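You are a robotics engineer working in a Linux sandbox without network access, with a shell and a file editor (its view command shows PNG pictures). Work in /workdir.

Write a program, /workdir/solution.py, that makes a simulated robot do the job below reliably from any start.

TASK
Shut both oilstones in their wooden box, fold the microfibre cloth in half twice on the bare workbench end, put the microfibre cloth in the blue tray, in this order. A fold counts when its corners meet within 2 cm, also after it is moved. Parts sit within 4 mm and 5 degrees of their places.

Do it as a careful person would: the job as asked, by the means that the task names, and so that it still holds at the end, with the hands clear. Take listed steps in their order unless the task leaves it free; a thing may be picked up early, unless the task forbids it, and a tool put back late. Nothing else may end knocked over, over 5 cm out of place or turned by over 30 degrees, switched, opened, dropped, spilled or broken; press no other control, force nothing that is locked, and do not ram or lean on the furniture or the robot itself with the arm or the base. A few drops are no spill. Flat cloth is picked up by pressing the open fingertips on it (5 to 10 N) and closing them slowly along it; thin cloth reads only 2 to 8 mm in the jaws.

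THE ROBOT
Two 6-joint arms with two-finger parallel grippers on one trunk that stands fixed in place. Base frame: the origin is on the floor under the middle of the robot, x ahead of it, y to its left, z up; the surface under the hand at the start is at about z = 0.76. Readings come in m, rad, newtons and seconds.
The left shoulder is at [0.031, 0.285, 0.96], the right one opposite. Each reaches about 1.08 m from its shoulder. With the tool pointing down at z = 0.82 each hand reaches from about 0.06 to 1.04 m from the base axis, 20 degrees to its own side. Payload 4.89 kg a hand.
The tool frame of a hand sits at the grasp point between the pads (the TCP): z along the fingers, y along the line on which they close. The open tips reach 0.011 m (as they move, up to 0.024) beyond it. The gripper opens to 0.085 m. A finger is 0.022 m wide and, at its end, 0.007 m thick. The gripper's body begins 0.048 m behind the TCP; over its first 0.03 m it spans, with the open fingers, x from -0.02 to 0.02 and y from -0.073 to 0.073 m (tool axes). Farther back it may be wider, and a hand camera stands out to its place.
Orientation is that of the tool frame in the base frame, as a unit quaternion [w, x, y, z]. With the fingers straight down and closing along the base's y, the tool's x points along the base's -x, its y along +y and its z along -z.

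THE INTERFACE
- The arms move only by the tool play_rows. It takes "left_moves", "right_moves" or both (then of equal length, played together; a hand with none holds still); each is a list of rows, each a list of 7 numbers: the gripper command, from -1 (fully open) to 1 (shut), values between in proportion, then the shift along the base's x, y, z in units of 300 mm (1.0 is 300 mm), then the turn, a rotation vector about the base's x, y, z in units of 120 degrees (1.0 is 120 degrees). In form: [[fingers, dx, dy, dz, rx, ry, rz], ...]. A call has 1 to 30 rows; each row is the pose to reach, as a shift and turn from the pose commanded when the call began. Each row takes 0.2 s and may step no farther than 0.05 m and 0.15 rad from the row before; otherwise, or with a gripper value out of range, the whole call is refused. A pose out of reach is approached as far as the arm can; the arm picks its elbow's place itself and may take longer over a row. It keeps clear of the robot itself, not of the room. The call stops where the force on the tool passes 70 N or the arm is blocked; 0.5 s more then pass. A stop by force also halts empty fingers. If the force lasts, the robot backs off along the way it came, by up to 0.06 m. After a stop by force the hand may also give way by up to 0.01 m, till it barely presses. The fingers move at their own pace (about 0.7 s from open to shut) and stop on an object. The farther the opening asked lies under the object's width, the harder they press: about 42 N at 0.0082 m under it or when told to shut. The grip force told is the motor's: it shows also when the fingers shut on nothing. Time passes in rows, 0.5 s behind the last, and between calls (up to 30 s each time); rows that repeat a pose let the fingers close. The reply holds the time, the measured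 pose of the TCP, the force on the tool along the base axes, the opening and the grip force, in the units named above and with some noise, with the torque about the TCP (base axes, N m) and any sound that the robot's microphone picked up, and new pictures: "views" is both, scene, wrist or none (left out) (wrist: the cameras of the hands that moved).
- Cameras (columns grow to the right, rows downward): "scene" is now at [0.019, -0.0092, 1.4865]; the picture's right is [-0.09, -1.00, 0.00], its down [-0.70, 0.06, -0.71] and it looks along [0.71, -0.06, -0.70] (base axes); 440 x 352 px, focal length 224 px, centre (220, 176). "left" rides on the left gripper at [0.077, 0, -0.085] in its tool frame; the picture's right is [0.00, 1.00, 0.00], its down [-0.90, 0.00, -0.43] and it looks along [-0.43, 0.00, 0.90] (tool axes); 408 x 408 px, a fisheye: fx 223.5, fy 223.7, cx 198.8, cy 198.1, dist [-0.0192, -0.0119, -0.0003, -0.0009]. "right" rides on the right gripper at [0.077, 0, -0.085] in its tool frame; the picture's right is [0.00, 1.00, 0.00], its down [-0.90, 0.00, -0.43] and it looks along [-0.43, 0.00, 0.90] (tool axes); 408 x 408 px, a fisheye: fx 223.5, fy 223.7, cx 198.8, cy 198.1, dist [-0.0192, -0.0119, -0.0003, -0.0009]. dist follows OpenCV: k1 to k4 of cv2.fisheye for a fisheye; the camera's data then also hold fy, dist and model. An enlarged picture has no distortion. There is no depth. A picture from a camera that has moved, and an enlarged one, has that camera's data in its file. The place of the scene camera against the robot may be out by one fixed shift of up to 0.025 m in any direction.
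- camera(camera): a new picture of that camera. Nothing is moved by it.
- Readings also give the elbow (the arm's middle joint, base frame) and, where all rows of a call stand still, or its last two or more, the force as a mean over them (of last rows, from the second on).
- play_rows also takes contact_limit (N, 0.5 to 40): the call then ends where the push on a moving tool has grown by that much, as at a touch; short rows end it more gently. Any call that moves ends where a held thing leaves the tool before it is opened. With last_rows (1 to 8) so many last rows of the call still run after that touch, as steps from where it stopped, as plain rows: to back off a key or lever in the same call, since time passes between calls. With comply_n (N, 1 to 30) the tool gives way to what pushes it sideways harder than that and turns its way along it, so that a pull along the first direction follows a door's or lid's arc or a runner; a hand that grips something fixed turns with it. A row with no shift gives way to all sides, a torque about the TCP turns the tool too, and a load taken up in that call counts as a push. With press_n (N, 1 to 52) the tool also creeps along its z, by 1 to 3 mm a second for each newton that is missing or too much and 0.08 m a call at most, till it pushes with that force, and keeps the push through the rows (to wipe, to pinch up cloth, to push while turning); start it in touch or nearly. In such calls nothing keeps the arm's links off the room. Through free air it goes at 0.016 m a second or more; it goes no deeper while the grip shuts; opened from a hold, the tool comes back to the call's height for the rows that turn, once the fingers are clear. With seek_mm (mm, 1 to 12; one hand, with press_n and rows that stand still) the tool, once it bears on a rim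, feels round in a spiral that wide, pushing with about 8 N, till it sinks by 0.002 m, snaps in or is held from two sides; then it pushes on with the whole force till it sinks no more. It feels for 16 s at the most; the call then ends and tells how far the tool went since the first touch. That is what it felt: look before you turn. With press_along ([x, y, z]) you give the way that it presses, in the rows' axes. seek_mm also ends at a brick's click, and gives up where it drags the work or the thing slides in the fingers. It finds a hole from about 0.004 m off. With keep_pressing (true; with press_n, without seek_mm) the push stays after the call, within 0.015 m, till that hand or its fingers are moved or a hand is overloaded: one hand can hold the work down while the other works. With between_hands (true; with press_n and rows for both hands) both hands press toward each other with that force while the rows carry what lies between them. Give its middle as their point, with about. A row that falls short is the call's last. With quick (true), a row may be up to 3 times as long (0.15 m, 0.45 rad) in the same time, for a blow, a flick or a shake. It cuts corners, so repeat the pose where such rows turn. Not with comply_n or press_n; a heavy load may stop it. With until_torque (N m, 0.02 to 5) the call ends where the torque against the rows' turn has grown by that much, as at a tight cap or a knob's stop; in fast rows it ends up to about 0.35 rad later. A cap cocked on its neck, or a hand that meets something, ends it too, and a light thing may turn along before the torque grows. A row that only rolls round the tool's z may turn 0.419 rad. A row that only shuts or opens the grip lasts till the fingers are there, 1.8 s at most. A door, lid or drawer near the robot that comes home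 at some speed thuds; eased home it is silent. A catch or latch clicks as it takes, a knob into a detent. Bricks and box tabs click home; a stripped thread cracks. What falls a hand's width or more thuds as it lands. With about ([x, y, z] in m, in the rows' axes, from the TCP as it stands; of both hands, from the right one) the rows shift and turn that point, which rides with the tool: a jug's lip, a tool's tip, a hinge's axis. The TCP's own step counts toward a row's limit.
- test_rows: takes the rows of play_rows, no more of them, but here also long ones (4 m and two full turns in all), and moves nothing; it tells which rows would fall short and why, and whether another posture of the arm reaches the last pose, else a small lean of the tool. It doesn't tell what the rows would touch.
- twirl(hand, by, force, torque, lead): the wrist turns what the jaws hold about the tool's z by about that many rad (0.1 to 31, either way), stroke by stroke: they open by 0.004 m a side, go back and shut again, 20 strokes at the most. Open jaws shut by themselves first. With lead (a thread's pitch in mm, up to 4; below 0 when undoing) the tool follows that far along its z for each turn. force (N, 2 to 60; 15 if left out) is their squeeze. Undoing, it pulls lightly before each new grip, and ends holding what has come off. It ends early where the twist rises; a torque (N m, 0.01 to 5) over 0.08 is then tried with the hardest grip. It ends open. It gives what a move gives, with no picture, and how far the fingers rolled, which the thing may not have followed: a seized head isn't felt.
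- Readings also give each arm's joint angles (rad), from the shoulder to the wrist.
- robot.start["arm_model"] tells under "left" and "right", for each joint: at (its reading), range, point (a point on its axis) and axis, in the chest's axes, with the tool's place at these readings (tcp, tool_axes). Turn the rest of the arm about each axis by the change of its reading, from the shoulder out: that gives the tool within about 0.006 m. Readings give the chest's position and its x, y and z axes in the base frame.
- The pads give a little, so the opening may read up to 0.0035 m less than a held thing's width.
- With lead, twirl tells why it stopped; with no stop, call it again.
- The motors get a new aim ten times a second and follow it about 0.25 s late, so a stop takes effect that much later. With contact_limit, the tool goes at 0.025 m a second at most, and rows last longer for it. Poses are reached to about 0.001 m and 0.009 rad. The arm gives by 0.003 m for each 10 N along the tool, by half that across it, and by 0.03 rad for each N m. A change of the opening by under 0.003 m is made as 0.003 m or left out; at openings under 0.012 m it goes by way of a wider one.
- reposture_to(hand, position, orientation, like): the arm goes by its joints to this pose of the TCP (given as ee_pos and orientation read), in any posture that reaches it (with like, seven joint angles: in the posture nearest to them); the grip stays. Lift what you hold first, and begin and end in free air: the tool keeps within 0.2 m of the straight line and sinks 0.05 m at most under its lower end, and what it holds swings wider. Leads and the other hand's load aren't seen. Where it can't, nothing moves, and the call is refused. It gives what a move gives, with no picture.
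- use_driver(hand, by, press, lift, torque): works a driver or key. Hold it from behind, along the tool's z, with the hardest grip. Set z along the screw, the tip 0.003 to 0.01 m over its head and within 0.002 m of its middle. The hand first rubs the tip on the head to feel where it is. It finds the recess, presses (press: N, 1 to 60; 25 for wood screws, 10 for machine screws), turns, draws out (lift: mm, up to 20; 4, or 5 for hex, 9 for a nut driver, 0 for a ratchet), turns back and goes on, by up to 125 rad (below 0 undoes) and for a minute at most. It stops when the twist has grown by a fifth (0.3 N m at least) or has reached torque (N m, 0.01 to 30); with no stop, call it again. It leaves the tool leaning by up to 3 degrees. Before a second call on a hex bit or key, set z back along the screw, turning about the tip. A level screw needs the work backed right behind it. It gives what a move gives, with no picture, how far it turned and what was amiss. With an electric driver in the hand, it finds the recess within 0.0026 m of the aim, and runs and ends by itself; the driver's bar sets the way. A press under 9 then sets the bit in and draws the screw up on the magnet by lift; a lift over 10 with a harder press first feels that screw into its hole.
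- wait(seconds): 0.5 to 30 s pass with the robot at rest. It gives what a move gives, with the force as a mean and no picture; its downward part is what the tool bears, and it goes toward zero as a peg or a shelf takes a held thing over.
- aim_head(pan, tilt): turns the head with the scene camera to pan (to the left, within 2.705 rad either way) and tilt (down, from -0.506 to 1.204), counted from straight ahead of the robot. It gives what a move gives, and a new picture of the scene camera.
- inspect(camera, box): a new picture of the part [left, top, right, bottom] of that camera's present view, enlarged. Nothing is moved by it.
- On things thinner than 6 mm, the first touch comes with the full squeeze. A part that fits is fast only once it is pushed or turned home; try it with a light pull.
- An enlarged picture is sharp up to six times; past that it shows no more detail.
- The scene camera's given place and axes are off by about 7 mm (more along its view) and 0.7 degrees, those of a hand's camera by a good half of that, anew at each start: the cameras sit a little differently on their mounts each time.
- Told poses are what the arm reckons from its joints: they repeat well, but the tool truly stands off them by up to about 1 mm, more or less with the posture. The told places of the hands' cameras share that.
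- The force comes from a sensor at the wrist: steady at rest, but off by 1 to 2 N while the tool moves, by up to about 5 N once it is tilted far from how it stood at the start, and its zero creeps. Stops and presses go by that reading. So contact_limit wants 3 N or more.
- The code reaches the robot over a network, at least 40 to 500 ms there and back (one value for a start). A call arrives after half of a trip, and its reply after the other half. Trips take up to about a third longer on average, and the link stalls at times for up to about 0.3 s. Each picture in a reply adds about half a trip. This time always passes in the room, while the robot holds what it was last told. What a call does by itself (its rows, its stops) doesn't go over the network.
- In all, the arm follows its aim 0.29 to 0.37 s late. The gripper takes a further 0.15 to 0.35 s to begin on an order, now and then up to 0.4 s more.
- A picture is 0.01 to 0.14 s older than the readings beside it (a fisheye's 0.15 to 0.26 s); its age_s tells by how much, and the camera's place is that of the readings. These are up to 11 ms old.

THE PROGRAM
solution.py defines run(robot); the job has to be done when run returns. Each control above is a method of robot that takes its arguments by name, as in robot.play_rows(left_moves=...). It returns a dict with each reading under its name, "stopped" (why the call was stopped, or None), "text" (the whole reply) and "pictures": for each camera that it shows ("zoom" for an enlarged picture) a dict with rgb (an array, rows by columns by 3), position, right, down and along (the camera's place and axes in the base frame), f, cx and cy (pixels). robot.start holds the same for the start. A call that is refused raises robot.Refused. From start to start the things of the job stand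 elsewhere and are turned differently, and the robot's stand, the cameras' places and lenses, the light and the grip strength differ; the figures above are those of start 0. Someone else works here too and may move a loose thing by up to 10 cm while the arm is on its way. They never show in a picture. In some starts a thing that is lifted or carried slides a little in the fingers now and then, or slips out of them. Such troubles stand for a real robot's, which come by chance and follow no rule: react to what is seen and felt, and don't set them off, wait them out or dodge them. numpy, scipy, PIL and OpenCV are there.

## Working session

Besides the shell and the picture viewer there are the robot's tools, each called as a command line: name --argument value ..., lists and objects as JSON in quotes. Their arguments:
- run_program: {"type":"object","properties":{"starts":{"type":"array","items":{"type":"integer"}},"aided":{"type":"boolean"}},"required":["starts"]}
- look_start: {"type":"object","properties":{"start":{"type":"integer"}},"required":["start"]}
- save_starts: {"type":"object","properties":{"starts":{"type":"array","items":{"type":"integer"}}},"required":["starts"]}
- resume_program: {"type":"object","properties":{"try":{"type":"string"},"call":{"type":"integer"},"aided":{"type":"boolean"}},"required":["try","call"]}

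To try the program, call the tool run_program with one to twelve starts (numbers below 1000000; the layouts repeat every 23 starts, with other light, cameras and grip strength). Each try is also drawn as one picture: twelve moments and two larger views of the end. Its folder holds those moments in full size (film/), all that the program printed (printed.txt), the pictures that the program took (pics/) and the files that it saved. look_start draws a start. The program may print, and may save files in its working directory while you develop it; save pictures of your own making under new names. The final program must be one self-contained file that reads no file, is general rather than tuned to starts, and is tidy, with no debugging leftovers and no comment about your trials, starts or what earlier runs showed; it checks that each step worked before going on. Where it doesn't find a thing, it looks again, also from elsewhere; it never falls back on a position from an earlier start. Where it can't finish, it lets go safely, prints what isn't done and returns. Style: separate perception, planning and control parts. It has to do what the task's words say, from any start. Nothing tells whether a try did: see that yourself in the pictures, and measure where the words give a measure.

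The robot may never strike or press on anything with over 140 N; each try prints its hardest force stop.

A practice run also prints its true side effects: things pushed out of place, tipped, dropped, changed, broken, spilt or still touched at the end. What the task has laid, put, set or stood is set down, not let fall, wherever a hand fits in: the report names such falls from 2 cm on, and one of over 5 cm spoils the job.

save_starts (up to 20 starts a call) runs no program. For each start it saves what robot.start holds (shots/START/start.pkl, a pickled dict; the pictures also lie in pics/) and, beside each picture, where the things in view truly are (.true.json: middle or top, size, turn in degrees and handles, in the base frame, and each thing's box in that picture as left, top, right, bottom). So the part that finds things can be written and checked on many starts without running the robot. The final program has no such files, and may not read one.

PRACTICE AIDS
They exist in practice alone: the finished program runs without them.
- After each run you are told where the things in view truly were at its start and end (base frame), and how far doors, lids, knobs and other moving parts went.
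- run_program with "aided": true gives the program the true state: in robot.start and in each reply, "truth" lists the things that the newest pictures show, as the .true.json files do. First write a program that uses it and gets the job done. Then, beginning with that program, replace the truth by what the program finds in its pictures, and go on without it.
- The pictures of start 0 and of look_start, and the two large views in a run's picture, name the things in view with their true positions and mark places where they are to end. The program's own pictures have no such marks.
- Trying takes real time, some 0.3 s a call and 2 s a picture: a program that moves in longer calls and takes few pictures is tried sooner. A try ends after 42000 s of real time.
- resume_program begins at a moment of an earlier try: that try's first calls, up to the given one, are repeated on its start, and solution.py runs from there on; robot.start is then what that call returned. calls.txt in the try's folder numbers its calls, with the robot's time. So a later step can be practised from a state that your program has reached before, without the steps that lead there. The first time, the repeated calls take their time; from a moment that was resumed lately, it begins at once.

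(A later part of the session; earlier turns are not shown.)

```bash
cd /workdir; cat src/h_cloth.py; cat src/e2_plan_cloth.py
```

```text
class Folding:
    """Both hands fold the cloth, and the right one tows it into the tray."""

    def __init__(self, rig, bench):
        self.rig, self.bench = rig, bench
        self.front = np.inf     # how near to the robot the bench is known to reach

    def fold_twice(self):
        """Fold the cloth in half, looking before and after each fold, till it lies folded twice."""
        rig, bench = self.rig, self.bench
        rig.park("right")
        bench.calibrate("left")
        for _ in range(8):
            shape, corners = bench.outline("left", CLOTH, HALVED, QUARTERED)
            self.front = min(self.front, corners[:, 0].min(), corners_of(TRAY, bench.poses[TRAY])[:, 0].min())
            if shape is QUARTERED:
                rig.park("left")
                return
            fold = FOLDS[shape]
            if self.take_edge(fold, corners):
                corners = corners - GATHERED * direction(yaw_of(pose_of(corners)) + fold.way)
                self.lay_over(fold, self.draw_back(corners) if shape is CLOTH else corners)
            rig.park("right")
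        raise Trouble("the fingers do not get hold of the cloth")

    def put_away(self):
        """Tow the folded cloth, looking before and after, till it lies in the tray."""
        bench = self.bench
        bench.locate(BOX)
        for _ in range(5):
            bench.locate(TRAY, 0.28)
            _, corners = bench.outline("right", QUARTERED)
            log('in tray', r(apply(np.linalg.inv(bench.poses[TRAY]), corners)[:, :2]))
            if all(overlaps(TRAY, bench.poses[TRAY], corner) for corner in corners):
                return
            self.tow(corners)
        raise Trouble("the cloth does not come to lie in the tray")

    def holds(self, hand):
        return self.rig.width(hand) > 0.0015

    def sight(self, hand, corners, index, within):
        """Where a hand's camera shows a corner of the cloth, if that is near where it should be; else None."""
        corner = cloth_corner(self.rig.look(hand), corners, index)
        log('  sight', hand, index, None if corner is None else (r(corner[:2]), r((corner - corners[index])[:2]), 'ERR', corner_error(corner)), edge_scores())
        return corner if corner is not None and np.linalg.norm(corner - corners[index]) < within else None

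    def pinch(self, poses, corners, landmarks, opening):
        """Set open fingers down astride an edge of the cloth and pinch it up. True if all hands hold it.

        Each hand first makes sure, by its landmark among the corners, that the cloth is still there."""
        rig, hands = self.rig, list(poses)
        rig.move_together({hand: [shifted(poses[hand], (corners[0, 2] - BENCH + 0.013) * UP)] for hand in hands},
                          opening, settle=1)
        for hand in hands:
            rig.feel(hand, shifted(poses[hand], -0.007 * UP), 3.5)
            log('  touch', hand, r(rig.tool(hand)[2, 3] - fingertip(opening) - BENCH))
        if all(self.sight(hand, corners, landmarks[hand], 0.02) is not None for hand in hands):
            rig.pinch(hands)
            log('  pinched', [r(rig.width(hand)) for hand in hands])
            if all(map(self.holds, hands)):
                return True
        log('TROUBLE no pinch')
        rig.withdraw(hands, opening)
        return False

    def carry(self, paths):
        """Carry the cloth along paths, by hand. True if all hands got there with it."""
        stopped = self.rig.play({hand: [(self.rig.arms[hand].within(pose, spare=0.002), 0.0) for pose in path]
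                                 for hand, path in paths.items()})
        log('  carried', [r(self.rig.width(hand)) for hand in paths])
        return not stopped and all(map(self.holds, paths))

    def take_edge(self, fold, corners):
        """Look closely at the edge that is to go over, and pinch it up. True if that worked."""
        yaw = yaw_of(pose_of(corners))
        self.rig.travel({grip.hand: fold_pose(fold, grip, yaw, corners[grip.corner], 0.012, 0.07) for grip in fold.grips}, OPEN)
        seen = {grip: self.sight(grip.hand, corners, grip.corner, 0.015) for grip in fold.grips}
        if any(corner is None for corner in seen.values()):
            return False
        poses = {grip.hand: fold_pose(fold, grip, yaw, corner, 0.014, 0.0) for grip, corner in seen.items()}
        return self.pinch(poses, corners, {grip.hand: grip.corner for grip in fold.grips}, 0.04)

    def draw_back(self, corners):
        """Draw the open cloth toward the robot, clear of what stands behind it. Gives its corners."""
        aims = self.rig.aims
        pull = -np.clip(0.13 + corners[:, 0].min() - self.front, 0.0, 0.18) * pose_of(corners)[:3, 0]
        if not self.carry({hand: route([aims[hand], shifted(aims[hand], 0.01 * UP), shifted(aims[hand], pull + 0.015 * UP)], 0.015)
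                           for hand in HANDS}):
            raise Trouble("the cloth was lost or held up on its way")
        return corners + pull

    def lay_over(self, fold, corners):
        """Carry the pinched edge over to the opposite one, aiming anew on the way, and let go."""
        rig, yaw = self.rig, yaw_of(pose_of(corners))
        starts, aside = dict(rig.aims), fold.aside * direction(yaw + fold.way + np.pi / 2)
        targets = {grip: corners[grip.target] for grip in fold.grips}

        def paths(part):
            return {grip.hand: arch(starts[grip.hand], fold_pose(fold, grip, yaw, at + aside, -fold.short, fold.release))[part]
                    for grip, at in targets.items()}

        if self.carry(paths(slice(14))):
            for grip in fold.grips:
                seen = self.sight(grip.hand, corners, grip.target, 0.03)
                targets[grip] = targets[grip] if seen is None else seen
            if self.carry(paths(slice(14, None))):
                rig.withdraw([grip.hand for grip in fold.grips], 0.04, 0.08)
                self.bench.poses[CLOTH] = shifted(pose_of(corners), CLOTH.size[0] / 4 * direction(yaw + fold.way))
                return
        raise Trouble("the cloth was lost or held up on its way")

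    def tow(self, corners):
        """Pinch the folded cloth by the edge that faces the tray, and draw it along the bench and over the rim."""
        rig, bench, arm = self.rig, self.bench, self.rig.arms["right"]
        cloth, tray = pose_of(corners), bench.poses[TRAY]
        heading = nearest_angle(yaw_of(cloth), bearing((tray - cloth)[:3, 3]), np.pi / 2)
        edge = np.argsort(corners @ direction(heading))[2:]
        point = corners[edge].mean(0) - 0.016 * direction(heading)
        yaw = nearest_angle(heading + np.pi / 2, arm.outward(point), np.pi)
        grip = arm.within(pinch_pose(point, yaw, 0.0), spare=0.002)
        middles, headings = plan_tow(cloth[:3, 3], heading, tray, bench.poses[BOX], self.front)
        rig.travel({"right": arm.within(shifted(grip, 0.07 * UP))}, OPEN)
        if self.pinch({"right": grip}, corners, {"right": min(edge, key=lambda end: corners[end] @ direction(yaw))}, 0.05):
            self.carry({"right": tow_poses(rig.aims["right"], middles, headings)})
            rig.withdraw(["right"], 0.05, 0.08)
            yaw = yaw_of(cloth) + tool_coordinates(rig.aims["right"])[3] - yaw
            bench.poses[CLOTH] = flat_pose(rig.aims["right"][:3, 3] - 0.06 * direction(headings[-1]), yaw)


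def run(robot):
    """Do the job step by step; where a step cannot be done, let go and tell what is left."""
    rig = Rig(robot)
    bench = Workbench(rig)
    packing, folding = Packing(rig, bench), Folding(rig, bench)
    steps = [("find the things", bench.survey),
             ("put the long oilstone in the box", partial(packing.pack, LONG_STONE)),
             ("put the short oilstone in the box", partial(packing.pack, SHORT_STONE)),
             ("shut the box", partial(packing.pack, LID)),
             ("fold the cloth twice", folding.fold_twice),
             ("put the cloth in the tray", folding.put_away)]
    try:
        while steps:
            steps[0][1]()
            log('STEP', steps[0][0], robot.n, rig.reading['time_s'])
            del steps[0]
    except Trouble as trouble:
        print(f"Stopped: {trouble}.")
        log('TROUBLE stopped', trouble)
    finally:
        print(f"Not done: {'; '.join(name for name, _ in steps)}." if steps else "All done.")
        log('FAILED' if steps else 'DONE', rig.reading['time_s'])
        with suppress(Trouble):
            rig.stand_down()
@dataclass(frozen=True)
class Grip:
    """Where a hand takes the cloth for a fold."""
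    hand: str
    corner: int     # the corner that it carries
    target: int     # the corner that this is to meet
    turn: float     # the hand's yaw against the cloth's
    ahead: float    # how far ahead of the corner the hand is


@dataclass(frozen=True)
class Fold:
    """How the cloth is folded in half."""
    grips: tuple
    way: float      # the direction in which the flap goes over, against the cloth's yaw
    short: float    # how far short of the other edge the fingers let go, as the pinched cloth springs out
    aside: float    # how far to the left the flap is laid, as it will have the shorter way round the next crease
    release: float  # the height of the fingertips as they let go


FOLDS = {CLOTH: Fold((Grip("left", 0, 3, -np.pi / 2, 0.02), Grip("right", 1, 2, np.pi / 2, 0.02)),
                     way=0.0, short=0.033, aside=0.006, release=0.014),
         HALVED: Fold((Grip("left", 2, 3, 0.0, -0.078),),
                      way=np.pi / 2, short=0.026, aside=0.0, release=0.022)}


def pinch_pose(point, yaw, height):
    """The tool's pose with the tips of its shut fingers at a height over a point of the bench."""
    return tool_pose((*point[:2], BENCH + height + fingertip(0.0)), yaw)


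def fold_pose(fold, grip, yaw, corner, beyond, height):
    """The pose of a hand in a fold, by a corner of the cloth and some way beyond it along the flap's way."""
    point = corner + grip.ahead * direction(yaw + grip.turn) + beyond * direction(yaw + fold.way)
    return pinch_pose(point, yaw + grip.turn, height)


def arch(start, end, rise=0.105, count=22):
    """Poses from one to another over a hump."""
    shares = np.linspace(0, 1, count + 1)[1:]
    heights = np.interp(shares, (0, 0.15, 0.35, 0.5, 0.65, 0.85, 1), (0, 0.45, 0.9, 1, 0.9, 0.45, 0))
    return [shifted(start, share * (end - start)[:3, 3] + rise * height * UP) for share, height in zip(shares, heights)]


def tow_curve(start, heading, end, final, first, second, bow):
    """The middles and headings of something that is towed along a cubic curve, bowed toward the robot."""
    s = np.linspace(0, 1, 60)[:, None]
    a, b = start + first * direction(heading), end - second * direction(final)
    middles = ((1 - s) ** 3 * start + 3 * s * (1 - s) ** 2 * a + 3 * s ** 2 * (1 - s) * b + s ** 3 * end
               - 16 * s ** 2 * (1 - s) ** 2 * bow * direction(0.0))
    return middles, np.unwrap(bearing(np.gradient(middles, axis=0, edge_order=2).T))


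def plan_tow(start, heading, tray, box, front):
    """How to tow the folded cloth round the box and squarely into the tray, without leaving the bench at its front."""
    distance = np.linalg.norm(tray[:3, 3] - start)
    if distance < 0.15:
        return np.linspace(start, tray[:3, 3]), np.full(50, heading)
    obstacle = apply(box, np.array(list(product(np.linspace(-0.5, 0.5, 7), (-0.5, 0.5), [0.0]))) * BOX.size)

    def cost(curve):
        middles, headings = curve
        steps = np.linalg.norm(np.diff(middles, axis=0), axis=1)
        offsets = ((obstacle - middles[:, None]) @ (1, 1j, 0)) * np.exp(-1j * headings)[:, None]
        clearance = np.maximum(abs(offsets.real), abs(offsets.imag)).min() - QUARTERED.size[0] / 2
        skew = nearest_angle(headings[-1] - yaw_of(tray), 0.0, np.pi / 2)
        return (100 * max(0.03 - clearance, 0.0) + 30 * max(front + 0.07 - middles[:, 0].min(), 0.0) + 4 * skew ** 2
                + 0.1 * (np.diff(headings) ** 2 / steps).sum() + steps.sum())

    finals = [nearest_angle(yaw_of(tray), side, np.pi / 2) + skew
              for side in (heading, heading + np.pi / 2) for skew in np.linspace(-0.3, 0.3, 7)]
    lengths = distance * np.linspace(0.15, 0.9, 6)
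    return min((tow_curve(start, heading, tray[:3, 3], *choice)
                for choice in product(finals, lengths, lengths, (0.0, 0.03, 0.06, 0.09))), key=cost)


def tow_poses(grip, middles, headings):
    """The tool's poses that tow the cloth along a curve: low over the bench, above the tray's rim, then down."""
    leads = np.linspace(0.068, 0.060, len(middles))     # of the hand on the cloth's middle, which springs forward at last
    points = middles + [lead * direction(heading) for lead, heading in zip(leads, headings)]
    gone = np.append(0.0, np.linalg.norm(np.diff(points, axis=0), axis=1).cumsum())
    poses, first = [], grip[2, 3] - fingertip(0.0) - BENCH
    for at in np.linspace(0, gone[-1], int(gone[-1] / 0.013) + 2)[1:]:
        x, y, heading = (np.interp(at, gone, values) for values in (points[:, 0], points[:, 1], headings))
        height = min(np.interp(at, (0, 0.05, 0.15), (first, max(first, 0.031), 0.046)),
                     np.interp(gone[-1] - at, (0, 0.06, 0.12), (0.021, 0.036, 0.046)))
        poses.append(pinch_pose((x, y), tool_coordinates(grip)[3] + heading - headings[0], height))
    return poses
```

```bash
cd /workdir; cat src/f_control.py; cat src/g_job.py
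```

```text
# ================================================================ control

class Rig:
    """The two arms and their cameras, driven by poses."""

    def __init__(self, robot):
        self.robot = robot
        self.reading = robot.start
        self.jaws = {hand: OPEN for hand in HANDS}
        self.aims = {hand: self.tool(hand) for hand in HANDS}
        self.arms = {hand: Arm(robot.start, hand) for hand in HANDS}
        self.calibrations = {camera: Calibration() for camera in (*HANDS, "scene")}

    def tool(self, hand):
        w, x, y, z = self.reading[f"{hand}_orientation"]
        return transform(self.reading[f"{hand}_ee_pos"], Rotation.from_quat([x, y, z, w]).as_rotvec())

    def width(self, hand):
        return self.reading[f"{hand}_width"]

    def play(self, paths, **options):
        """Run paths, lists of (pose, opening) by hand, side by side. True if something stopped them."""
        length = max(map(len, paths.values()))
        paths = {hand: path + path[-1:] * (length - len(path)) for hand, path in paths.items()}
        for first in range(0, length, 30):
            pieces = {hand: path[first:first + 30] for hand, path in paths.items()}
            rows = {f"{hand}_moves": [self.row(self.aims[hand], *stop) for stop in piece] for hand, piece in pieces.items()}
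            try:
                self.reading = self.robot.play_rows(**rows, **options)
            except self.robot.Refused as refusal:
                raise Trouble(f"a move was refused ({refusal})") from refusal
            for hand, piece in pieces.items():
                aim, self.jaws[hand] = piece[-1]
                self.track(hand, aim, bool(self.reading["stopped"]) or "press_n" in options)
            if self.reading["stopped"]:
                return True
        return False

    def track(self, hand, aim, lost):
        """Keep an estimate of the commanded pose, which rows count from; single readings scatter about it."""
        aim = tool_coordinates(aim)
        miss = tool_coordinates(self.tool(hand)) - aim
        at = aim + miss * (1.0 if lost or np.linalg.norm(miss[:3]) > 0.003 else 0.35)
        self.aims[hand] = tool_pose(at[:3], at[3], at[4:])

    @staticmethod
    def row(origin, pose, opening):
        shift = (pose[:3, 3] - origin[:3, 3]) / 0.3
        turn = Rotation.from_matrix(pose[:3, :3] @ origin[:3, :3].T).as_rotvec() / np.radians(120)
        return [float(value) for value in (1 - 2 * min(opening, OPEN) / OPEN, *shift, *turn)]

    def move_together(self, goals, opening=None, step=0.04, settle=0, **options):
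        """Move hands through lists of poses. True if something stopped them."""
        paths = {}
        for hand, poses in goals.items():
            path = route([self.aims[hand], *poses], step)
            paths[hand] = [(pose, self.jaws[hand] if opening is None else opening)
                           for pose in path + path[-1:] * settle]
        return self.play(paths, **options)

    def move(self, hand, *poses, **options):
        return self.move_together({hand: poses}, **options)

    def travel(self, goals, opening=None, floor=BENCH + 0.10):
        """Bring empty hands to poses, staying above a height on the way."""
        def raised(hand, pose):
            return self.arms[hand].within(shifted(pose, max(floor - pose[2, 3], 0.0) * UP))

        legs = {hand: [raised(hand, self.aims[hand]), raised(hand, goal), goal] for hand, goal in goals.items()}
        if self.move_together(legs, opening, settle=1):
            raise Trouble(f"the arm was stopped on its way ({self.reading['stopped']})")

    def feel(self, hand, pose, force):
        """Go slowly and straight toward a pose. True if the tool touched something."""
        way = unit((pose - self.aims[hand])[:3, 3])
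        touched = self.move(hand, pose, step=0.004, contact_limit=force)
        if touched:
            self.aims[hand] = shifted(pose, way * (way @ (self.tool(hand) - pose)[:3, 3]))
        return touched

    def set_jaws(self, hands, opening):
        self.move_together({hand: [self.aims[hand]] for hand in hands}, opening, settle=2)

    def pinch(self, hands):
        """Press the open fingertips on what they touch, and draw them slowly together."""
        openings = np.arange(self.jaws[hands[0]], 0.0, -0.008)
        self.play({hand: [(self.aims[hand], opening) for opening in (*openings[[0, 0, 0]], *openings, *[0.0] * 5)]
                   for hand in hands}, press_n=7)

    def withdraw(self, hands, opening, rise=0.05):
        """Let go, and lift the hands clear."""
        self.set_jaws(hands, opening)
        self.move_together({hand: [self.arms[hand].within(shifted(self.aims[hand], rise * UP))] for hand in hands}, step=0.02)

    def park(self, *hands):
        """Raise hands and take them back in front of their shoulders."""
        self.travel({hand: tool_pose((0.5, SIDE[hand] * 0.33, BENCH + 0.29), 0.0) for hand in hands}, OPEN, BENCH + 0.20)

    def stand_down(self):
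        """Set down whatever the hands still hold, and take them clear."""
        for hand in HANDS:
            if self.jaws[hand] == 0.0:
                self.feel(hand, shifted(self.aims[hand], (BENCH - self.aims[hand][2, 3]) * UP), 4)
                self.withdraw([hand], 0.06)
        self.park(*HANDS)

    def look(self, camera):
        picture = self.robot.camera(camera=camera)["pictures"][camera]
        blocks = gripper_blocks(self.tool(camera), self.width(camera)) if camera in HANDS else ()
        return View(picture, self.calibrations[camera], blocks)

    def look_from(self, hand, pose):
        self.travel({hand: pose}, OPEN)
        return self.look(hand)


# ================================================================ the job

class Workbench:
    """What is known of the things on the bench, and how to find out."""

    def __init__(self, rig):
        self.rig = rig
        self.poses = {}
        self.load = ()      # the parts that are seated in the box

    def floor(self, part, point):
        """The height of what lies under a part at a point."""
        if part not in (TRAY, BOX):
            if overlaps(BOX, self.poses[BOX], point):
                return BENCH + (STACK if self.load and part is LID else BOX.size[2])
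            if overlaps(TRAY, self.poses[TRAY], point):
                return TRAY_FLOOR
        return BENCH

    def overview(self):
        """Find the tray and the cloth roughly with the head's camera, turning it if need be."""
        ahead = np.array([0.72, -0.05, BENCH])
        for aim in (None, (0.0, 0.75), (-0.4, 0.7), (0.4, 0.7)):
            if aim:
                self.rig.park(*HANDS)
                self.rig.robot.aim_head(pan=aim[0], tilt=aim[1])
            view = self.rig.look("scene")
            view = View(view.picture, Calibration(wood=bench_colour([view], ahead)))
            trays, cloths = patches(view, TRAY, ahead, 0.8), patches(view, CLOTH, ahead, 0.6)
            if trays and cloths:
                return trays[0], cloths[0]
        raise Trouble("the tray and the cloth are not to be seen")

    def survey(self):
        """Learn where things are, and how the right hand's camera sits."""
        self.poses[TRAY], cloth = self.overview()
        self.poses[CLOTH] = flat_pose(cloth[:3, 3], 0.0)
        self.rig.park("left")
        self.calibrate("right")
        self.poses[BOX] = flat_pose(self.between() + (0.10, 0.0, 0.0), 0.0)
        self.locate(BOX, 0.33)
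        self.locate(BOX)
        self.poses.update({part: self.poses[TRAY] for part in (LONG_STONE, SHORT_STONE, LID)})

    def between(self):
        """A point of the bench between the tray and the cloth."""
        return 0.55 * self.poses[TRAY][:3, 3] + 0.45 * self.poses[CLOTH][:3, 3]

    def calibrate(self, hand):
        views = []
        for back in (0.05, 0.10):
            views += [self.rig.look_from(hand, pose)
                      for pose in calibration_poses(self.rig.arms[hand], self.between() - (back, 0.0, 0.0))]
            calibration = calibrate(views)
            if calibration:
                self.rig.calibrations[hand] = calibration
                log('cal', hand, r(calibration.mount), np.round(-np.diff(calibration.wood), 2))
                return
        raise Trouble(f"the bench shows too little grain to check the {hand} camera by")

    def spot(self, view, part, span=0.24, leaning=False, expected=False):
        """Look for a part in a view, at its last place and around it. True if it is there.

        Less evidence will do for a part that is just where it is expected."""
        last, load = self.poses[part], self.load if part is BOX else ()
        starts = [flat_pose((*pose[:2, 3], self.floor(part, pose[:3, 3])), yaw_of(pose))
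                  for pose in (last, *guesses(view, part, last[:3, 3], span, load))
                  if not load or pose[:3, 0] @ last[:3, 0] > 0]
        fits = [(*fit_lying(view, part, start, load), 0.0) for start in starts]
        if expected:
            fits.append((*fit_lying(view, part, last, load, 0.002), 0.1))
        if leaning:
            fits += [(*fit_leaning(view, part, start), -0.1) for start in (last, *starts)]
        pose, share, credit = max(fits, key=lambda fit: fit[1] + fit[2])
        log('spot', part.name, round(share, 2), credit, r(pose[:3, 3]), r(yaw_of(pose), 57.3), r(tilt_of(pose), 57.3), 'moved', r(np.linalg.norm((pose - last)[:2, 3])), 'ERR', terr(part, pose), '' if share + 1.5 * credit > part.evidence else 'MISS')
        if share + 1.5 * credit < part.evidence:
            return False
        if part is TRAY:
            pose = flat_pose(pose[:3, 3], nearest_angle(yaw_of(pose), yaw_of(last), np.pi / 2))
        self.poses[part] = pose
        return True

    def locate(self, part, height=0.20, leaning=False):
        """Go and find a part, from several sides if need be. Gives the view that shows it."""
        arm, point = self.rig.arms["right"], self.poses[part][:3, 3]
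        yaw = nearest_angle(yaw_of(self.poses[part]), arm.outward(point), np.pi) if part is BOX else 0.0
        for pose, span in search_views(arm, point, yaw, height):
            view = self.rig.look_from("right", pose)
            if self.spot(view, part, span, leaning):
                return view
        raise Trouble(f"the {part.name} is not to be seen")

    def outline(self, hand, *shapes):
        """Go and find the cloth in one of some shapes, from several sides if need be: (that shape, its corners)."""
        last, height = self.poses[CLOTH], 0.20 + max(shapes[0].size) / 2
        for pose, span in search_views(self.rig.arms[hand], last[:3, 3], 0.0, height):
            view = self.rig.look_from(hand, pose)
            for shape in shapes:
                corners = cloth_outline(view, shape, last, span)
                if corners is not None:
                    log('outline', shape.name, (r(corners[:, :2]), 'sides', r(np.linalg.norm(corners - np.roll(corners, -1, 0), axis=1))), edge_scores(), cloth_truth())
                    self.poses[CLOTH] = pose_of(corners)
                    return shape, corners
                log('  no', shape.name, edge_scores())
            log('outline None', cloth_truth())
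        raise Trouble("the cloth is not to be seen lying flat or neatly folded")


class Packing:
    """The right hand puts the stones in the box and the lid on it."""
    hand = "right"

    def __init__(self, rig, bench):
        self.rig, self.bench, self.arm = rig, bench, rig.arms[self.hand]
        self.homes = {}     # where each part lay at first, in the frame of the tray

    def pack(self, part):
        trouble = None
        for attempt in range(6):
            try:
                self.bring(part, attempt)
                if self.is_seated(part):
                    return
            except Trouble as latest:
                trouble = latest
                log('TROUBLE', trouble)
        raise trouble or Trouble(f"the {part.name} does not stay in its place")

    def bring(self, part, attempt):
        seat, hold = self.take(part, attempt)
        try:
            self.put_in(part, seat, hold)
        except Trouble:
            if self.holds(part):
                self.put_back(part, hold)
            raise
        finally:
            self.bench.poses[part] = self.rig.tool(self.hand) @ np.linalg.inv(hold)
            self.rig.withdraw([self.hand], part.size[1] + 0.014)

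    def holds(self, part):
        return abs(self.rig.width(self.hand) - part.size[1]) < 0.005

    def carry(self, part, *poses, step=0.025):
        stopped = self.rig.move(self.hand, *poses, step=step, settle=1)
        if stopped or not self.holds(part):
            raise Trouble(f"the {part.name} was lost or held up on its way")

    def over(self, pose, hold):
        """The tool's pose that holds a part level over a pose, just clear of all else on the bench."""
        level = flat_pose((*pose[:2, 3], max(CARRY_HEIGHT, pose[2, 3] + 0.02)), yaw_of(pose))
        return self.arm.within(level @ hold)

    def lift(self, part, hold):
        tool = self.rig.aims[self.hand]
        rise = max(CARRY_HEIGHT - (tool @ np.linalg.inv(hold))[2, 3], 0.0)
        self.carry(part, self.arm.within(shifted(tool, rise * UP)), step=0.012)

    def approach(self, part, leaning):
        """Find a part, and stand over it with open fingers: (its pose, its seat, the hold)."""
        rig, bench = self.rig, self.bench
        for _ in range(4):
            view = bench.locate(TRAY, 0.28)
            if not (overlaps(TRAY, bench.poses[TRAY], bench.poses[part][:3, 3]) and bench.spot(view, part, 0.3, leaning)):
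                bench.locate(part, 0.22, leaning)
            source, seat, hold = plan_hold(self.arm, part, bench.poses[part], seat_in(bench.poses[BOX], part))
            rig.travel({self.hand: self.arm.within(shifted(source @ hold, 0.045 * UP))}, OPEN)
            found = bench.spot(rig.look(self.hand), part, 0.24, leaning, expected=True)
            if found and np.linalg.norm((bench.poses[part] - source)[:3, 3]) < 0.012:
                return turned_like(bench.poses[part], source), seat, hold
        raise Trouble(f"the {part.name} does not stay in one place")

    def take(self, part, attempt):
        """Grip a part where it lies: (its seat, the hold)."""
        rig = self.rig
        source, seat, hold = self.approach(part, attempt > 0)
        self.homes.setdefault(part, np.linalg.inv(self.bench.poses[TRAY]) @ source)
        log('take', part.name, 'lean', r(tilt_of(hold), 57.3), 'yaws', r([yaw_of(source), yaw_of(seat)], 57.3), 'spare', r(self.arm.spare(seat @ hold)))
        grip, opening = self.arm.within(source @ hold, spare=0.002), part.size[1] + (0.02, 0.01)[attempt % 2]
        rig.move(self.hand, shifted(grip, 0.025 * UP), opening=opening, settle=1)
        rig.feel(self.hand, grip, 6)
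        if rig.tool(self.hand)[2, 3] - grip[2, 3] < 0.006:
            rig.set_jaws([self.hand], 0.0)
            if self.holds(part):
                return seat, np.linalg.inv(source) @ rig.tool(self.hand)
        rig.withdraw([self.hand], opening)
        raise Trouble(f"the fingers did not get hold of the {part.name}")

    def take_aim(self, part, seat, hold):
        """Hold a part beside the box and measure both in one picture: (seat, hold)."""
        rig, bench = self.rig, self.bench
        misses = 0
        for _ in range(8):
            box = turned_like(bench.poses[BOX], seat)
            near = -np.sign(box[:3, 1] @ direction(self.arm.outward(box[:3, 3])))
            along, aside = ((0.03, 0.075), (0.03, -0.075), (0.09, 0.04), (-0.06, -0.04))[misses % 4]
            self.carry(part, self.over(box @ transform((along, near * aside, 0.0)), hold))
            view, tool = rig.look(self.hand), rig.tool(self.hand)
            held, share = fit_held(view, part, tool @ np.linalg.inv(hold))
            log('   held', round(share, 2), r((hold @ np.linalg.inv(tool) @ held)[:3, 3]), r(Rotation.from_matrix((hold @ np.linalg.inv(tool) @ held)[:3, :3]).as_rotvec(), 57.3), 'ERR', terr(part, held))
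            if share < 0.3:
                raise Trouble(f"the {part.name} does not sit right in the fingers")
            hold = np.linalg.inv(held) @ tool
            if not bench.spot(view.behind(part_block(part, held)), BOX, 0.3, expected=True):
                misses += 1
            elif np.linalg.norm((turned_like(bench.poses[BOX], box) - box)[:2, [0, 3]] * (0.1, 1.0)) < 0.015:
                return turned_like(seat_in(bench.poses[BOX], part), seat), hold
            else:
                misses = 0
        raise Trouble("the box is not where it was")

    def put_in(self, part, seat, hold):
        """Bring a part over its seat and lower it, aiming anew if it does not go in."""
        for _ in range(3):
            self.lift(part, hold)
            seat, hold = self.take_aim(part, seat, hold)
            start = self.arm.within(shifted(seat @ hold, DROP * UP), about=seat[:3, 3] + 0.012 * UP, spare=0.002)
            tips = apply(seat @ hold, fingertip(part.size[1]) * UP)
            if tilt_of(start @ np.linalg.inv(hold)) > 0.07 or tips[2] < BENCH + BOX.size[2] - 0.002:
                raise Trouble(f"the {part.name} cannot go in the way it is held")
            self.carry(part, self.over(seat, hold), start, step=0.015)
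            log('  over', r(tool_coordinates(self.rig.tool(self.hand)) - tool_coordinates(start)), 'extra tilt', r(tilt_of(start @ np.linalg.inv(hold)), 57.3), 'TRUE', trel(part))
            if self.lower(part, seat, start):
                return
        raise Trouble(f"the {part.name} does not go home")

    def lower(self, part, seat, start):
        """Feel a part down into its seat, trying a little to each side where it meets the rim. True if it is home."""
        def gap_left(above, force):
            self.rig.feel(self.hand, shifted(above, -(DROP + 0.010) * UP), force)
            if not self.holds(part):
                raise Trouble(f"the {part.name} slipped out of the fingers")
            log('  down', force, r(self.rig.tool(self.hand)[2, 3] - start[2, 3] + DROP), r((above - start)[:2, 3]))
            return self.rig.tool(self.hand)[2, 3] - start[2, 3] + DROP

        outward = direction(self.arm.outward(seat[:3, 3]))
        sides = sorted((sign * seat[:3, axis] for axis in (0, 1) for sign in (1, -1)), key=lambda side: side @ outward)
        for side in (np.zeros(3), *sides):
            above = shifted(start, 0.0012 * side)
            if side.any():
                self.carry(part, above, step=0.006)
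            if gap_left(above, 5) < 0.0075:
                return abs(gap_left(above, 12)) < 0.004
        return False

    def put_back(self, part, hold):
        home = turned_like(self.bench.poses[TRAY] @ self.homes[part], self.rig.tool(self.hand) @ np.linalg.inv(hold))
        self.lift(part, hold)
        self.carry(part, self.over(home, hold))
        self.rig.feel(self.hand, self.arm.within(shifted(home @ hold, -0.015 * UP), spare=0.002), 5)

    def is_seated(self, part):
        """Look whether a part sits in its place."""
        bench = self.bench
        box, load = bench.poses[BOX], (LID,) if part is LID else (*bench.load, part)
        yaw = nearest_angle(yaw_of(box), self.arm.outward(box[:3, 3]), np.pi)
        for turn in (0.6, -0.6):
            view = self.rig.look_from(self.hand, viewpoint(self.arm, box[:3, 3], 0.20, yaw + turn))
            box, share = fit_lying(view, BOX, box, load)
            pose, own = fit_lying(view, part, seat_in(box, part), spread=0.003)
            off = np.linalg.inv(seat_in(box, part)) @ pose
            log('check', part.name, round(share, 2), round(own, 2), r(off[:3, 3]), r(yaw_of(off), 57.3), 'TRUE', trel(part))
            if min(share, own) > 0.45 and np.linalg.norm(off[:3, 3]) < 0.004 and abs(yaw_of(off)) < np.radians(5):
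                bench.poses[BOX], bench.load = box, load
                return True
        return False
```

```bash
cd /workdir; cat src/b_view.py src/c_calib.py src/d1_parts.py src/d2_cloth.py
```

```text
# ================================================================ perception

@dataclass
class Calibration:
    """What has been learned about a camera: how it truly sits, and the colour in which it shows the bench."""
    mount: tuple = (0.0,) * 6
    wood: tuple = (0.0,) * 3


class View:
    """One picture, with the camera that took it and the blocks that stand in its way."""

    def __init__(self, picture, calibration=Calibration(), blocks=()):
        self.picture = picture
        self.calibration = calibration
        self.blocks = list(blocks)
        self.rgb = np.asarray(picture["rgb"], np.float32)
        self.told = np.eye(4)
        self.told[:3] = np.transpose([picture[key] for key in ("right", "down", "along", "position")])
        self.pose = self.told @ transform(calibration.mount[:3], calibration.mount[3:])
        self.eye = self.pose[:3, 3]

    def behind(self, *blocks):
        return View(self.picture, self.calibration, self.blocks + list(blocks))

    def pixels(self, points):
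        """Where points show in the picture; far outside it if they don't."""
        picture = self.picture
        x, y, z = np.moveaxis((points - self.eye) @ self.pose[:3, :3], -1, 0)
        radius = np.hypot(x, y) + 1e-12
        angle = np.arctan2(radius, z)
        if picture.get("model") == "fisheye":
            spread = np.where(angle < 0.98, angle * np.polyval([*picture["dist"][::-1], 1.0], angle ** 2), 100.0)
        else:
            spread = np.tan(np.minimum(angle, 1.5))
        return np.stack([picture["cx"] - 0.5 + picture["f"] * x * spread / radius,
                         picture["cy"] - 0.5 + picture.get("fy", picture["f"]) * y * spread / radius], -1)

    def sees(self, points):
        height, width = self.rgb.shape[:2]
        u, v = np.moveaxis(self.pixels(points), -1, 0)
        seen = (u > 1) & (v > 1) & (u < width - 2) & (v < height - 2)
        for pose, low, high in self.blocks:
            into = np.linalg.inv(pose)
            eye = apply(into, self.eye)
            rays = apply(into, points) - eye + 1e-12
            a, b = (low - eye) / rays, (high - eye) / rays
            enter, leave = np.minimum(a, b).max(-1), np.maximum(a, b).min(-1)
            seen &= ~((enter < leave) & (enter > 0) & (enter < 1))
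        return seen

    def sample(self, pixels):
        pixels = pixels.astype(np.float32)
        return cv2.remap(self.rgb, pixels[..., 0], pixels[..., 1], cv2.INTER_LINEAR, borderMode=cv2.BORDER_REPLICATE)

    def tints(self, rgb):
        """Red over green and green over blue, in logarithms, against the bench: the same in sun and shade."""
        return -np.diff(np.log(rgb + 4.0) - self.calibration.wood)

    def off_tint(self, rgb, tint=(0.0, 0.0)):
        """How far colours are from a tint, which strong light washes out toward white."""
        colour = np.exp(np.add(self.calibration.wood, (tint[0], 0.0, -tint[1])))
        darkest = np.minimum(rgb.min(-1) + 4.0, 0.96 * WHITE)
        light = darkest / (1 - (darkest / WHITE) ** 5) ** 0.2 / colour[rgb.argmin(-1)]
        full = light[..., None] * colour
        own = self.tints(full / (1 + (full / WHITE) ** 5) ** 0.2 - 4.0)
        tints = self.tints(rgb)
        depth = (tints * own).sum(-1) / ((own ** 2).sum(-1) + 1e-9)
        return np.linalg.norm(tints - depth.clip(0.7, 1.3)[..., None] * own, axis=-1)


class Map:
    """A level square of the world as a view shows it; rows run along x, columns along y."""

    def __init__(self, view, centre, height, size, step):
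        self.step = step
        self.origin = np.array([centre[0] - size / 2, centre[1] - size / 2, height])
        cells = np.arange(round(size / step) + 1)
        self.points = self.place(np.stack(np.meshgrid(cells, cells, indexing="ij"), -1))
        self.rgb = view.sample(view.pixels(self.points))
        self.seen = view.sees(self.points)
        self.view = view

    def off_tint(self, tint=(0.0, 0.0)):
        return self.view.off_tint(cv2.GaussianBlur(self.rgb, (0, 0), 0.8), tint)

    def place(self, cells):
        cells = np.asarray(cells, float)
        return self.origin + self.step * np.concatenate([cells, np.zeros_like(cells[..., :1])], -1)


def gripper_blocks(tool, opening):
    """Rough blocks around the body and the fingers of a gripper."""
    inner, tip = opening / 2, fingertip(opening)
    blocks = [((-0.040, -0.066, -0.10), (0.038, 0.066, -0.067))]
    for low, high in (((-0.012, inner - 0.001, tip - 0.040), (0.012, inner + 0.010, tip + 0.001)),
                      ((-0.015, inner + 0.004, tip - 0.055), (0.015, inner + 0.022, tip - 0.018)),
                      ((-0.021, inner + 0.001, -0.07), (0.021, inner + 0.034, tip - 0.040)),
                      ((-0.021, inner / 2 + 0.002, -0.07), (0.021, 0.075, -0.044)),
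                      ((-0.021, 0.0, -0.07), (0.021, 0.075, -0.055))):
        blocks += [(low, high), ((low[0], -high[1], low[2]), (high[0], -low[1], high[2]))]
    return [(tool, np.array(low), np.array(high)) for low, high in blocks]


def part_block(part, pose, margin=0.002):
    half = np.array([part.size[0] / 2, part.size[1] / 2, 0.0])
    return pose, -half - margin, half + part.size[2] * UP + margin


def grain(area):
    """The fine pattern of a map, freed from light and shade."""
    grey = np.log(area.rgb.mean(-1) + 8.0)
    fine = cv2.GaussianBlur(grey, (0, 0), 1.0) - cv2.GaussianBlur(grey, (0, 0), 4.0)
    return fine / np.sqrt(cv2.GaussianBlur(fine ** 2, (0, 0), 8.0) + 1e-4)


def peak_of(scores):
    """The top of a grid of scores, between the cells, and its sharpness as a matrix; None at the border."""
    i, j = np.unravel_index(scores.argmax(), scores.shape)
    if min(i, j) < 1 or max(i, j) > len(scores) - 2:
        return None
    near = scores[i - 1:i + 2, j - 1:j + 2]
    slope = np.array([near[2, 1] - near[0, 1], near[1, 2] - near[1, 0]]) / 2
    mixed = (near[0, 0] + near[2, 2] - near[0, 2] - near[2, 0]) / 4
    bend = -np.array([[np.diff(near[:, 1], 2)[0], mixed], [mixed, np.diff(near[1], 2)[0]]])
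    if np.linalg.eigvalsh(bend)[0] < 1e-3:
        return None
    return np.array([i, j]) + np.linalg.solve(bend, slope), np.linalg.cholesky(bend).T


def matching_spots(first, second, reach, half=16):
    """Spots where two maps of the bare bench show the same grain: (in one, in the other, weight)."""
    patterns = grain(first), grain(second)
    bare = [area.seen & (area.off_tint() < 0.2) for area in (first, second)]
    usable = cv2.erode((bare[0] & bare[1]).astype(np.uint8), np.ones((2 * half + 1,) * 2))
    far = half + reach
    for i, j in product(range(far, len(usable) - far, half), repeat=2):
        if usable[i, j]:
            scores = cv2.matchTemplate(patterns[1][i - far:i + far + 1, j - far:j + far + 1],
                                       patterns[0][i - half:i + half + 1, j - half:j + half + 1], cv2.TM_CCOEFF_NORMED)
            peak = peak_of(scores) if scores.max() > 0.6 else None
            if peak:
                yield first.place((i, j)), second.place(peak[0] + (i, j) - reach), peak[1]


def bench_colour(views, centre):
    """The colour of the bench, in logarithms: the warmest one that covers much of it, taken out of the glare."""
    maps = [Map(view, centre, BENCH, 0.6, 0.005) for view in views]
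    colours = np.log(np.concatenate([area.rgb[area.seen] for area in maps]) + 4.0)
    warmth = colours[:, 0] - colours[:, 2]
    wood = colours[abs(warmth - np.percentile(warmth, 82)) < 0.1]
    return np.median(wood[wood[:, 0] <= max(np.log(0.75 * WHITE), np.percentile(wood[:, 0], 15))], axis=0)


def calibrate(views):
    """Learn about a hand's camera from views of the bench: it sits so that they agree. None if too few spots match."""
    mount = np.zeros(6)
    centre = np.mean([view.eye for view in views], axis=0)
    wood = bench_colour(views, centre)
    for step, reach in ((0.002, 10), (0.0012, 4)):
        views = [View(view.picture, Calibration(mount, wood), view.blocks) for view in views]
        maps = [Map(view, centre, BENCH, 0.55, step) for view in views]
        pairs, rays, weights = [], [], []
        for a, b in combinations(range(len(views)), 2):
            for here, there, weight in matching_spots(maps[a], maps[b], reach):
                pairs.append((a, b))
                rays.append([(spot - views[k].eye) @ views[k].pose[:3, :3] for k, spot in ((a, here), (b, there))])
                weights.append(weight)
        if len(pairs) < 40:
            return None
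        rays, weights, told = np.array(rays), np.array(weights), np.array([view.told for view in views])[np.array(pairs)]

        def misses(guess):
            poses = told @ transform(guess[:3], guess[3:])
            eyes, ways = poses[..., :3, 3], np.einsum("...ij,...j", poses[..., :3, :3], rays)
            spots = eyes + ways * (BENCH - eyes[..., 2:]) / ways[..., 2:]
            apart = np.einsum("...ij,...j", weights, (spots[:, 0] - spots[:, 1])[:, :2])
            return np.append(apart / 0.0002, guess / np.repeat([0.01, 0.02], 3))

        for loss in ("soft_l1", "cauchy"):
            mount = least_squares(misses, mount, loss=loss, x_scale=0.001).x
    return Calibration(mount, wood)


def bell(value, width):
    return np.exp(-0.5 * (value / width) ** 2)


def block_edges(middle, size, count=20):
    """Points along the twelve edges of a block, each with the normals of the two faces that meet there."""
    for along, first, second in ((0, 1, 2), (1, 0, 2), (2, 0, 1)):
        steps = np.linspace(-0.41, 0.41, count // 4 if along == 2 else count)[:, None] * size[along] * np.eye(3)[along]
        for a, b in product((-1, 1), repeat=2):
            normals = a * np.eye(3)[first], b * np.eye(3)[second]
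            yield middle + steps + sum(normals) * np.array(size) / 2, normals


def visible_edges(part, eye):
    """Points on the edges of a part that face an eye, in the part's frame: (points, directions, on the outline)."""
    edges = []
    for points, normals in block_edges(part.size[2] / 2 * UP, part.size):
        back, front = sorted(normals, key=lambda normal: (eye - points[0]) @ normal)
        away, toward = (eye - points[0]) @ back, (eye - points[0]) @ front
        if away > 0:
            edges += [(points[2 * k::4] - part.bevel * normals[k], np.cross(back, front), False) for k in (0, 1)]
        elif toward > 0:
            bulge = unit(toward * back - away * front) - back - front
            edges.append((points + part.bevel * bulge, np.cross(back, front), True))
    for middle, length, width, floor in part.pockets:
        centre = np.array([middle, 0.0, (floor + part.size[2]) / 2])
        for points, normals in block_edges(centre, (length, width, part.size[2] - floor), 12):
            at_rim = points + (eye - points) * (part.size[2] - points[:, 2:]) / (eye[2] - points[:, 2:])
            open_to_eye = (abs(at_rim - centre)[:, :2] < (length / 2 - 0.002, width / 2 - 0.002)).all(-1)
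            edges.append((points if normals[1][2] > 0 else points[open_to_eye], np.cross(*normals), False))
    counts = [len(edge[0]) for edge in edges]
    points, directions, outer = zip(*edges)
    return np.concatenate(points), np.repeat(directions, counts, axis=0), np.repeat(outer, counts)


def edge_marks(view, part, points, directions, outer, reach, count=6):
    """Across each edge point of a part: (the normal in the picture, offsets of edges there, their strengths).

    An edge of the outline counts fully where the part's tint ends at it, any other where the tint goes on."""
    pixels = view.pixels(points)
    tangents = view.pixels(points + 0.001 * directions) - pixels
    normals = tangents[:, ::-1] * (1, -1) / (np.linalg.norm(tangents, axis=1, keepdims=True) + 1e-9)
    offsets = np.arange(-reach - 2, reach + 2.1, 0.5)
    lines = pixels[:, None] + offsets[:, None] * normals[:, None]
    profile = np.mean([view.sample(lines + k * normals[:, None, ::-1] * (1, -1)) for k in (-2.4, -1.2, 0, 1.2, 2.4)], axis=0)
    slope = ndimage.gaussian_filter1d(profile, 1.4, axis=1, order=1) / (ndimage.gaussian_filter1d(profile, 4.0, axis=1) + 12.0)
    strength = 2 * np.hypot(slope.mean(-1), 1.5 * (slope[..., 0] - slope[..., 2]))
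    before, here, after = strength[:, :-2], strength[:, 1:-1], strength[:, 2:]
    places = offsets[1:-1] + 0.25 * np.clip((after - before) / (2 * here - before - after + 1e-9), -1, 1)
    strength = np.where((here > before) & (here >= after), here ** 2 / (here ** 2 + 0.06 ** 2), 0.0)
    off = np.pad(view.off_tint(ndimage.gaussian_filter1d(profile, 1.5, axis=1), part.tint), ((0, 0), (5, 5)), "edge")
    inside, outside = off[:, :-12], off[:, 12:]
    ending = bell(inside, 0.2) * np.clip((outside - inside) / 0.08, 0, 1)
    strength *= 0.5 + 0.5 * np.where(outer[:, None], ending, bell(np.maximum(inside, outside), 0.15))
    best = np.argsort(-strength, axis=1)[:, :count]
    return normals, np.take_along_axis(places, best, 1), np.take_along_axis(strength, best, 1)


def shown_edges(view, part, pose, load):
    """For a part and for each one seated in it: it, and its edges that a view can see, in the first part's frame."""
    eye = apply(np.linalg.inv(pose), view.eye)
    for solid in (part, *load):
        seat = np.zeros(3) if solid is part else np.array(solid.seat)
        points, directions, outer = visible_edges(solid, eye - seat)
        others = [part_block(other, seat_in(pose, other)) for other in load if other is not solid]
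        keep = view.behind(*others).sees(apply(pose, points + seat))
        if solid is not part:
            keep &= points[:, 2] + seat[2] > part.size[2] + 0.002
        if keep.any():
            yield solid, points[keep] + seat, directions[keep], outer[keep]


def best_change(rates, offsets, strengths, guesses, drift):
    """From many guesses, the change of a pose that puts most model points on edges: (change, share of the points)."""
    def support(changes, width):
        return strengths * bell(offsets - (changes @ rates.T)[..., None], width)

    for width, kept in ((2.2, 100), (1.5, 60), (1.0, 20), (1.0, 5), (0.7, 2), (0.7, 1), (0.7, 1)):
        weights = support(guesses, width)
        weights = weights[np.argsort(0.01 * ((drift + guesses) ** 2).sum(-1) - weights.max(-1).mean(-1))[:kept]] / 2
        stiffness = np.einsum("gn,ni,nj->gij", weights.sum(-1), rates, rates, optimize=True) + np.eye(6)
        guesses = np.linalg.solve(stiffness, ((weights * offsets).sum(-1) @ rates - drift)[..., None])[..., 0]
    return guesses[0], support(guesses, 1.0).max(-1).mean()


def fit_edges(view, part, pose, spread, load=()):
    """Move a part, with those seated in it, till its edges lie on edges of a picture: (pose, share that do).

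    The spread tells how far off the pose may be, as shifts and turns about the part's middle."""
    middle, drift = transform(part.size[2] / 2 * UP), np.zeros(6)

    def moved(change):
        return pose @ middle @ transform(*np.split((drift + change) * spread, 2)) @ np.linalg.inv(middle)

    for tries, scatter in ((1000, 1.3), (200, 0.5), (1, 0.0)):
        now, marks = moved(0), []
        for solid, points, directions, outer in shown_edges(view, part, now, load):
            flow = np.stack([view.pixels(apply(moved(0.01 * axis), points)) - view.pixels(apply(now, points))
                             for axis in np.eye(6)], -1).clip(-1, 1) / 0.01
            reach = np.clip(2.5 * scatter * np.linalg.norm(flow, axis=(1, 2)).mean(), 5, 30)
            normals, offsets, strengths = edge_marks(view, solid, apply(now, points), directions @ now[:3, :3].T, outer, reach)
            marks.append((np.einsum("ni,nij->nj", normals, flow), offsets, strengths))
        if sum(len(mark[0]) for mark in marks) < 25:
            return pose, 0.0
        guesses = scatter * np.random.default_rng(0).normal(size=(tries, 6)) * np.linspace(0, 1, tries)[:, None] ** 0.3
        change, share = best_change(*map(np.concatenate, zip(*marks)), guesses, drift)
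        drift = drift + change
    return moved(0), share


def patches(view, part, centre, span):
    """Places where a view shows a patch of a part's size and tint, best first."""
    step = max(min(part.size[:2]) / 24, 0.003)
    area = Map(view, centre, BENCH + part.size[2] / 2, span + part.size[0], step)
    like = ((bell(area.off_tint(part.tint), 0.09) - 0.4 * bell(area.off_tint(), 0.05) - 0.3) * area.seen).astype(np.float32)
    half = np.array(part.size[:2]) / 2
    reach = int(np.hypot(*half) / step) + 5
    grid = np.stack(np.meshgrid(*[np.arange(-reach, reach + 1) * step] * 2, indexing="ij"), -1)
    yaws, scores = np.radians(np.arange(0, 180, 5)), []
    for yaw in yaws:
        beyond = (abs(grid @ flat_pose((0, 0, 0), yaw)[:2, :2]) - half).max(-1) / step
        inside, around = (beyond < 0) & (beyond > -8), (beyond > 1) & (beyond < 4)
        scores.append(cv2.filter2D(like, -1, inside / inside.sum() - around / around.sum(), borderType=cv2.BORDER_CONSTANT))
    best, turn = np.max(scores, axis=0), np.argmax(scores, axis=0)
    tops = np.argwhere((best == ndimage.maximum_filter(best, 9)) & (best > 0.2))
    return [flat_pose(area.place((i, j)) - part.size[2] / 2 * UP, yaws[turn[i, j]])
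            for i, j in sorted(tops, key=lambda top: -best[tuple(top)])]


def fit_lying(view, part, guess, load=(), spread=0.006):
    return fit_edges(view, part, guess, spread * np.array([1, 1, 0, 0, 0, 2 / part.size[0]]), load)


def fit_leaning(view, part, guess):
    """Fit a part that may have come to rest on something."""
    spread = (0.006, 0.006, 0.005, 0.12, 0.012 / part.size[0], 0.012 / part.size[0])
    return fit_edges(view, part, fit_edges(view, part, shifted(guess, 0.008 * UP), spread)[0], np.array(spread) / 2)


def fit_held(view, part, guess):
    """Fit a part in the fingers, where it may have slid or swung."""
    return fit_edges(view, part, guess, (0.004, 0.0005, 0.005, 0.003, 0.08, 0.003))


def guesses(view, part, centre, span, load=()):
    """Poses on the bench, in a square about a centre, at which a view may show a part with its load."""
    marker = LID if LID in load else LONG_STONE if LONG_STONE in load else part
    offset = np.eye(4) if marker is part else transform((-marker.seat[0], 0.0, 0.0))
    return [pose @ transform(turn=turn * UP) @ offset
            for pose in patches(view, marker, centre, span)[:4] for turn in {0.0, part.mistakable}]


def edge_strength(view, points):
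    """Along rows of points, 1 mm apart, that lead out of the cloth: how much each looks like its edge.

    Light and shade hardly change a tint, so the edge is the first step in tint on the way out."""
    rgb = cv2.GaussianBlur(view.sample(view.pixels(points)), (0, 0), 1.0)
    tints, off = view.tints(rgb), view.off_tint(rgb, CLOTH.tint)
    step = np.linalg.norm(ndimage.gaussian_filter1d(tints, 1.5, axis=1, order=1), axis=-1)
    strayed = np.pad(np.linalg.norm(tints[:, 14:] - tints[:, :-14], axis=-1), ((0, 0), (14, 0)))
    within = bell(np.roll(off + 0.5 * np.maximum.accumulate(strayed, axis=1), 4, axis=1), 0.1)
    leaving = np.roll(off, -4, axis=1) > np.roll(off, 4, axis=1)
    seen = ndimage.minimum_filter1d(view.sees(points), 9, axis=1, mode="constant")
    return np.tanh(step / 0.03) * within * leaving * seen


def cloth_edge(view, start, way, outward, reach):
    """The straight edge of the cloth that runs from near a point along a way: (a point of it, its way), or None."""
    steps, offsets = np.arange(0.010, 0.085, 0.002), np.arange(-reach - 0.006, reach + 0.006, 0.001)
    strength = edge_strength(view, start + steps[:, None, None] * way + offsets[:, None] * outward)
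    rows, columns = np.indices(strength.shape)
    slopes, rises = np.linspace(-0.3, 0.3, 31), (steps[:, None] - steps.mean()) / 0.001
    scores = [ndimage.map_coordinates(strength, [rows, columns + slope * rises], order=1).mean(0) for slope in slopes]
    scores = ndimage.gaussian_filter(scores, 1.0) * bell(slopes, 0.6)[:, None]
    i, j = np.unravel_index(scores.argmax(), scores.shape)
    EDGE_SCORES.append(round(float(scores[i, j]), 2))
    if scores[i, j] < 0.12:
        return None
    return start + steps.mean() * way + offsets[j] * outward, unit(way + slopes[i] * outward)


def cloth_corner(view, corners, index):
    """Where one of the cloth's corners truly is, given all four roughly; None if it does not show."""
    corner = corners[index]
    ways = [unit(corners[(index + side) % 4] - corner) for side in (1, -1)]
    for reach in (0.030, 0.008):
        edges = [cloth_edge(view, corner, way, side * np.cross(way, UP), reach) for way, side in zip(ways, (1, -1))]
        if None in edges:
            return None
        (first, second), ways = zip(*edges)
        corner = first + ways[0] * np.cross(second - first, ways[1])[2] / np.cross(*ways)[2]
    return corner


def cloth_outline(view, shape, last, span):
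    """The corners of the cloth, if a view shows it in a given shape somewhere around its last pose; else None."""
    period = np.pi / 2 if shape.size[0] == shape.size[1] else np.pi
    for pose in patches(view, shape, last[:3, 3], span)[:2]:
        rough = corners_of(shape, flat_pose(pose[:3, 3], nearest_angle(yaw_of(pose), yaw_of(last), period)))
        corners = [cloth_corner(view, rough, index) for index in range(4)]
        if all(corner is not None for corner in corners):
            sides = np.linalg.norm(np.roll(corners, 1, axis=0) - corners, axis=1)
            if abs(sides - 2 * shape.size[:2]).max() < 0.022:
                return np.array(corners)
    return None


EDGE_SCORES = []
```

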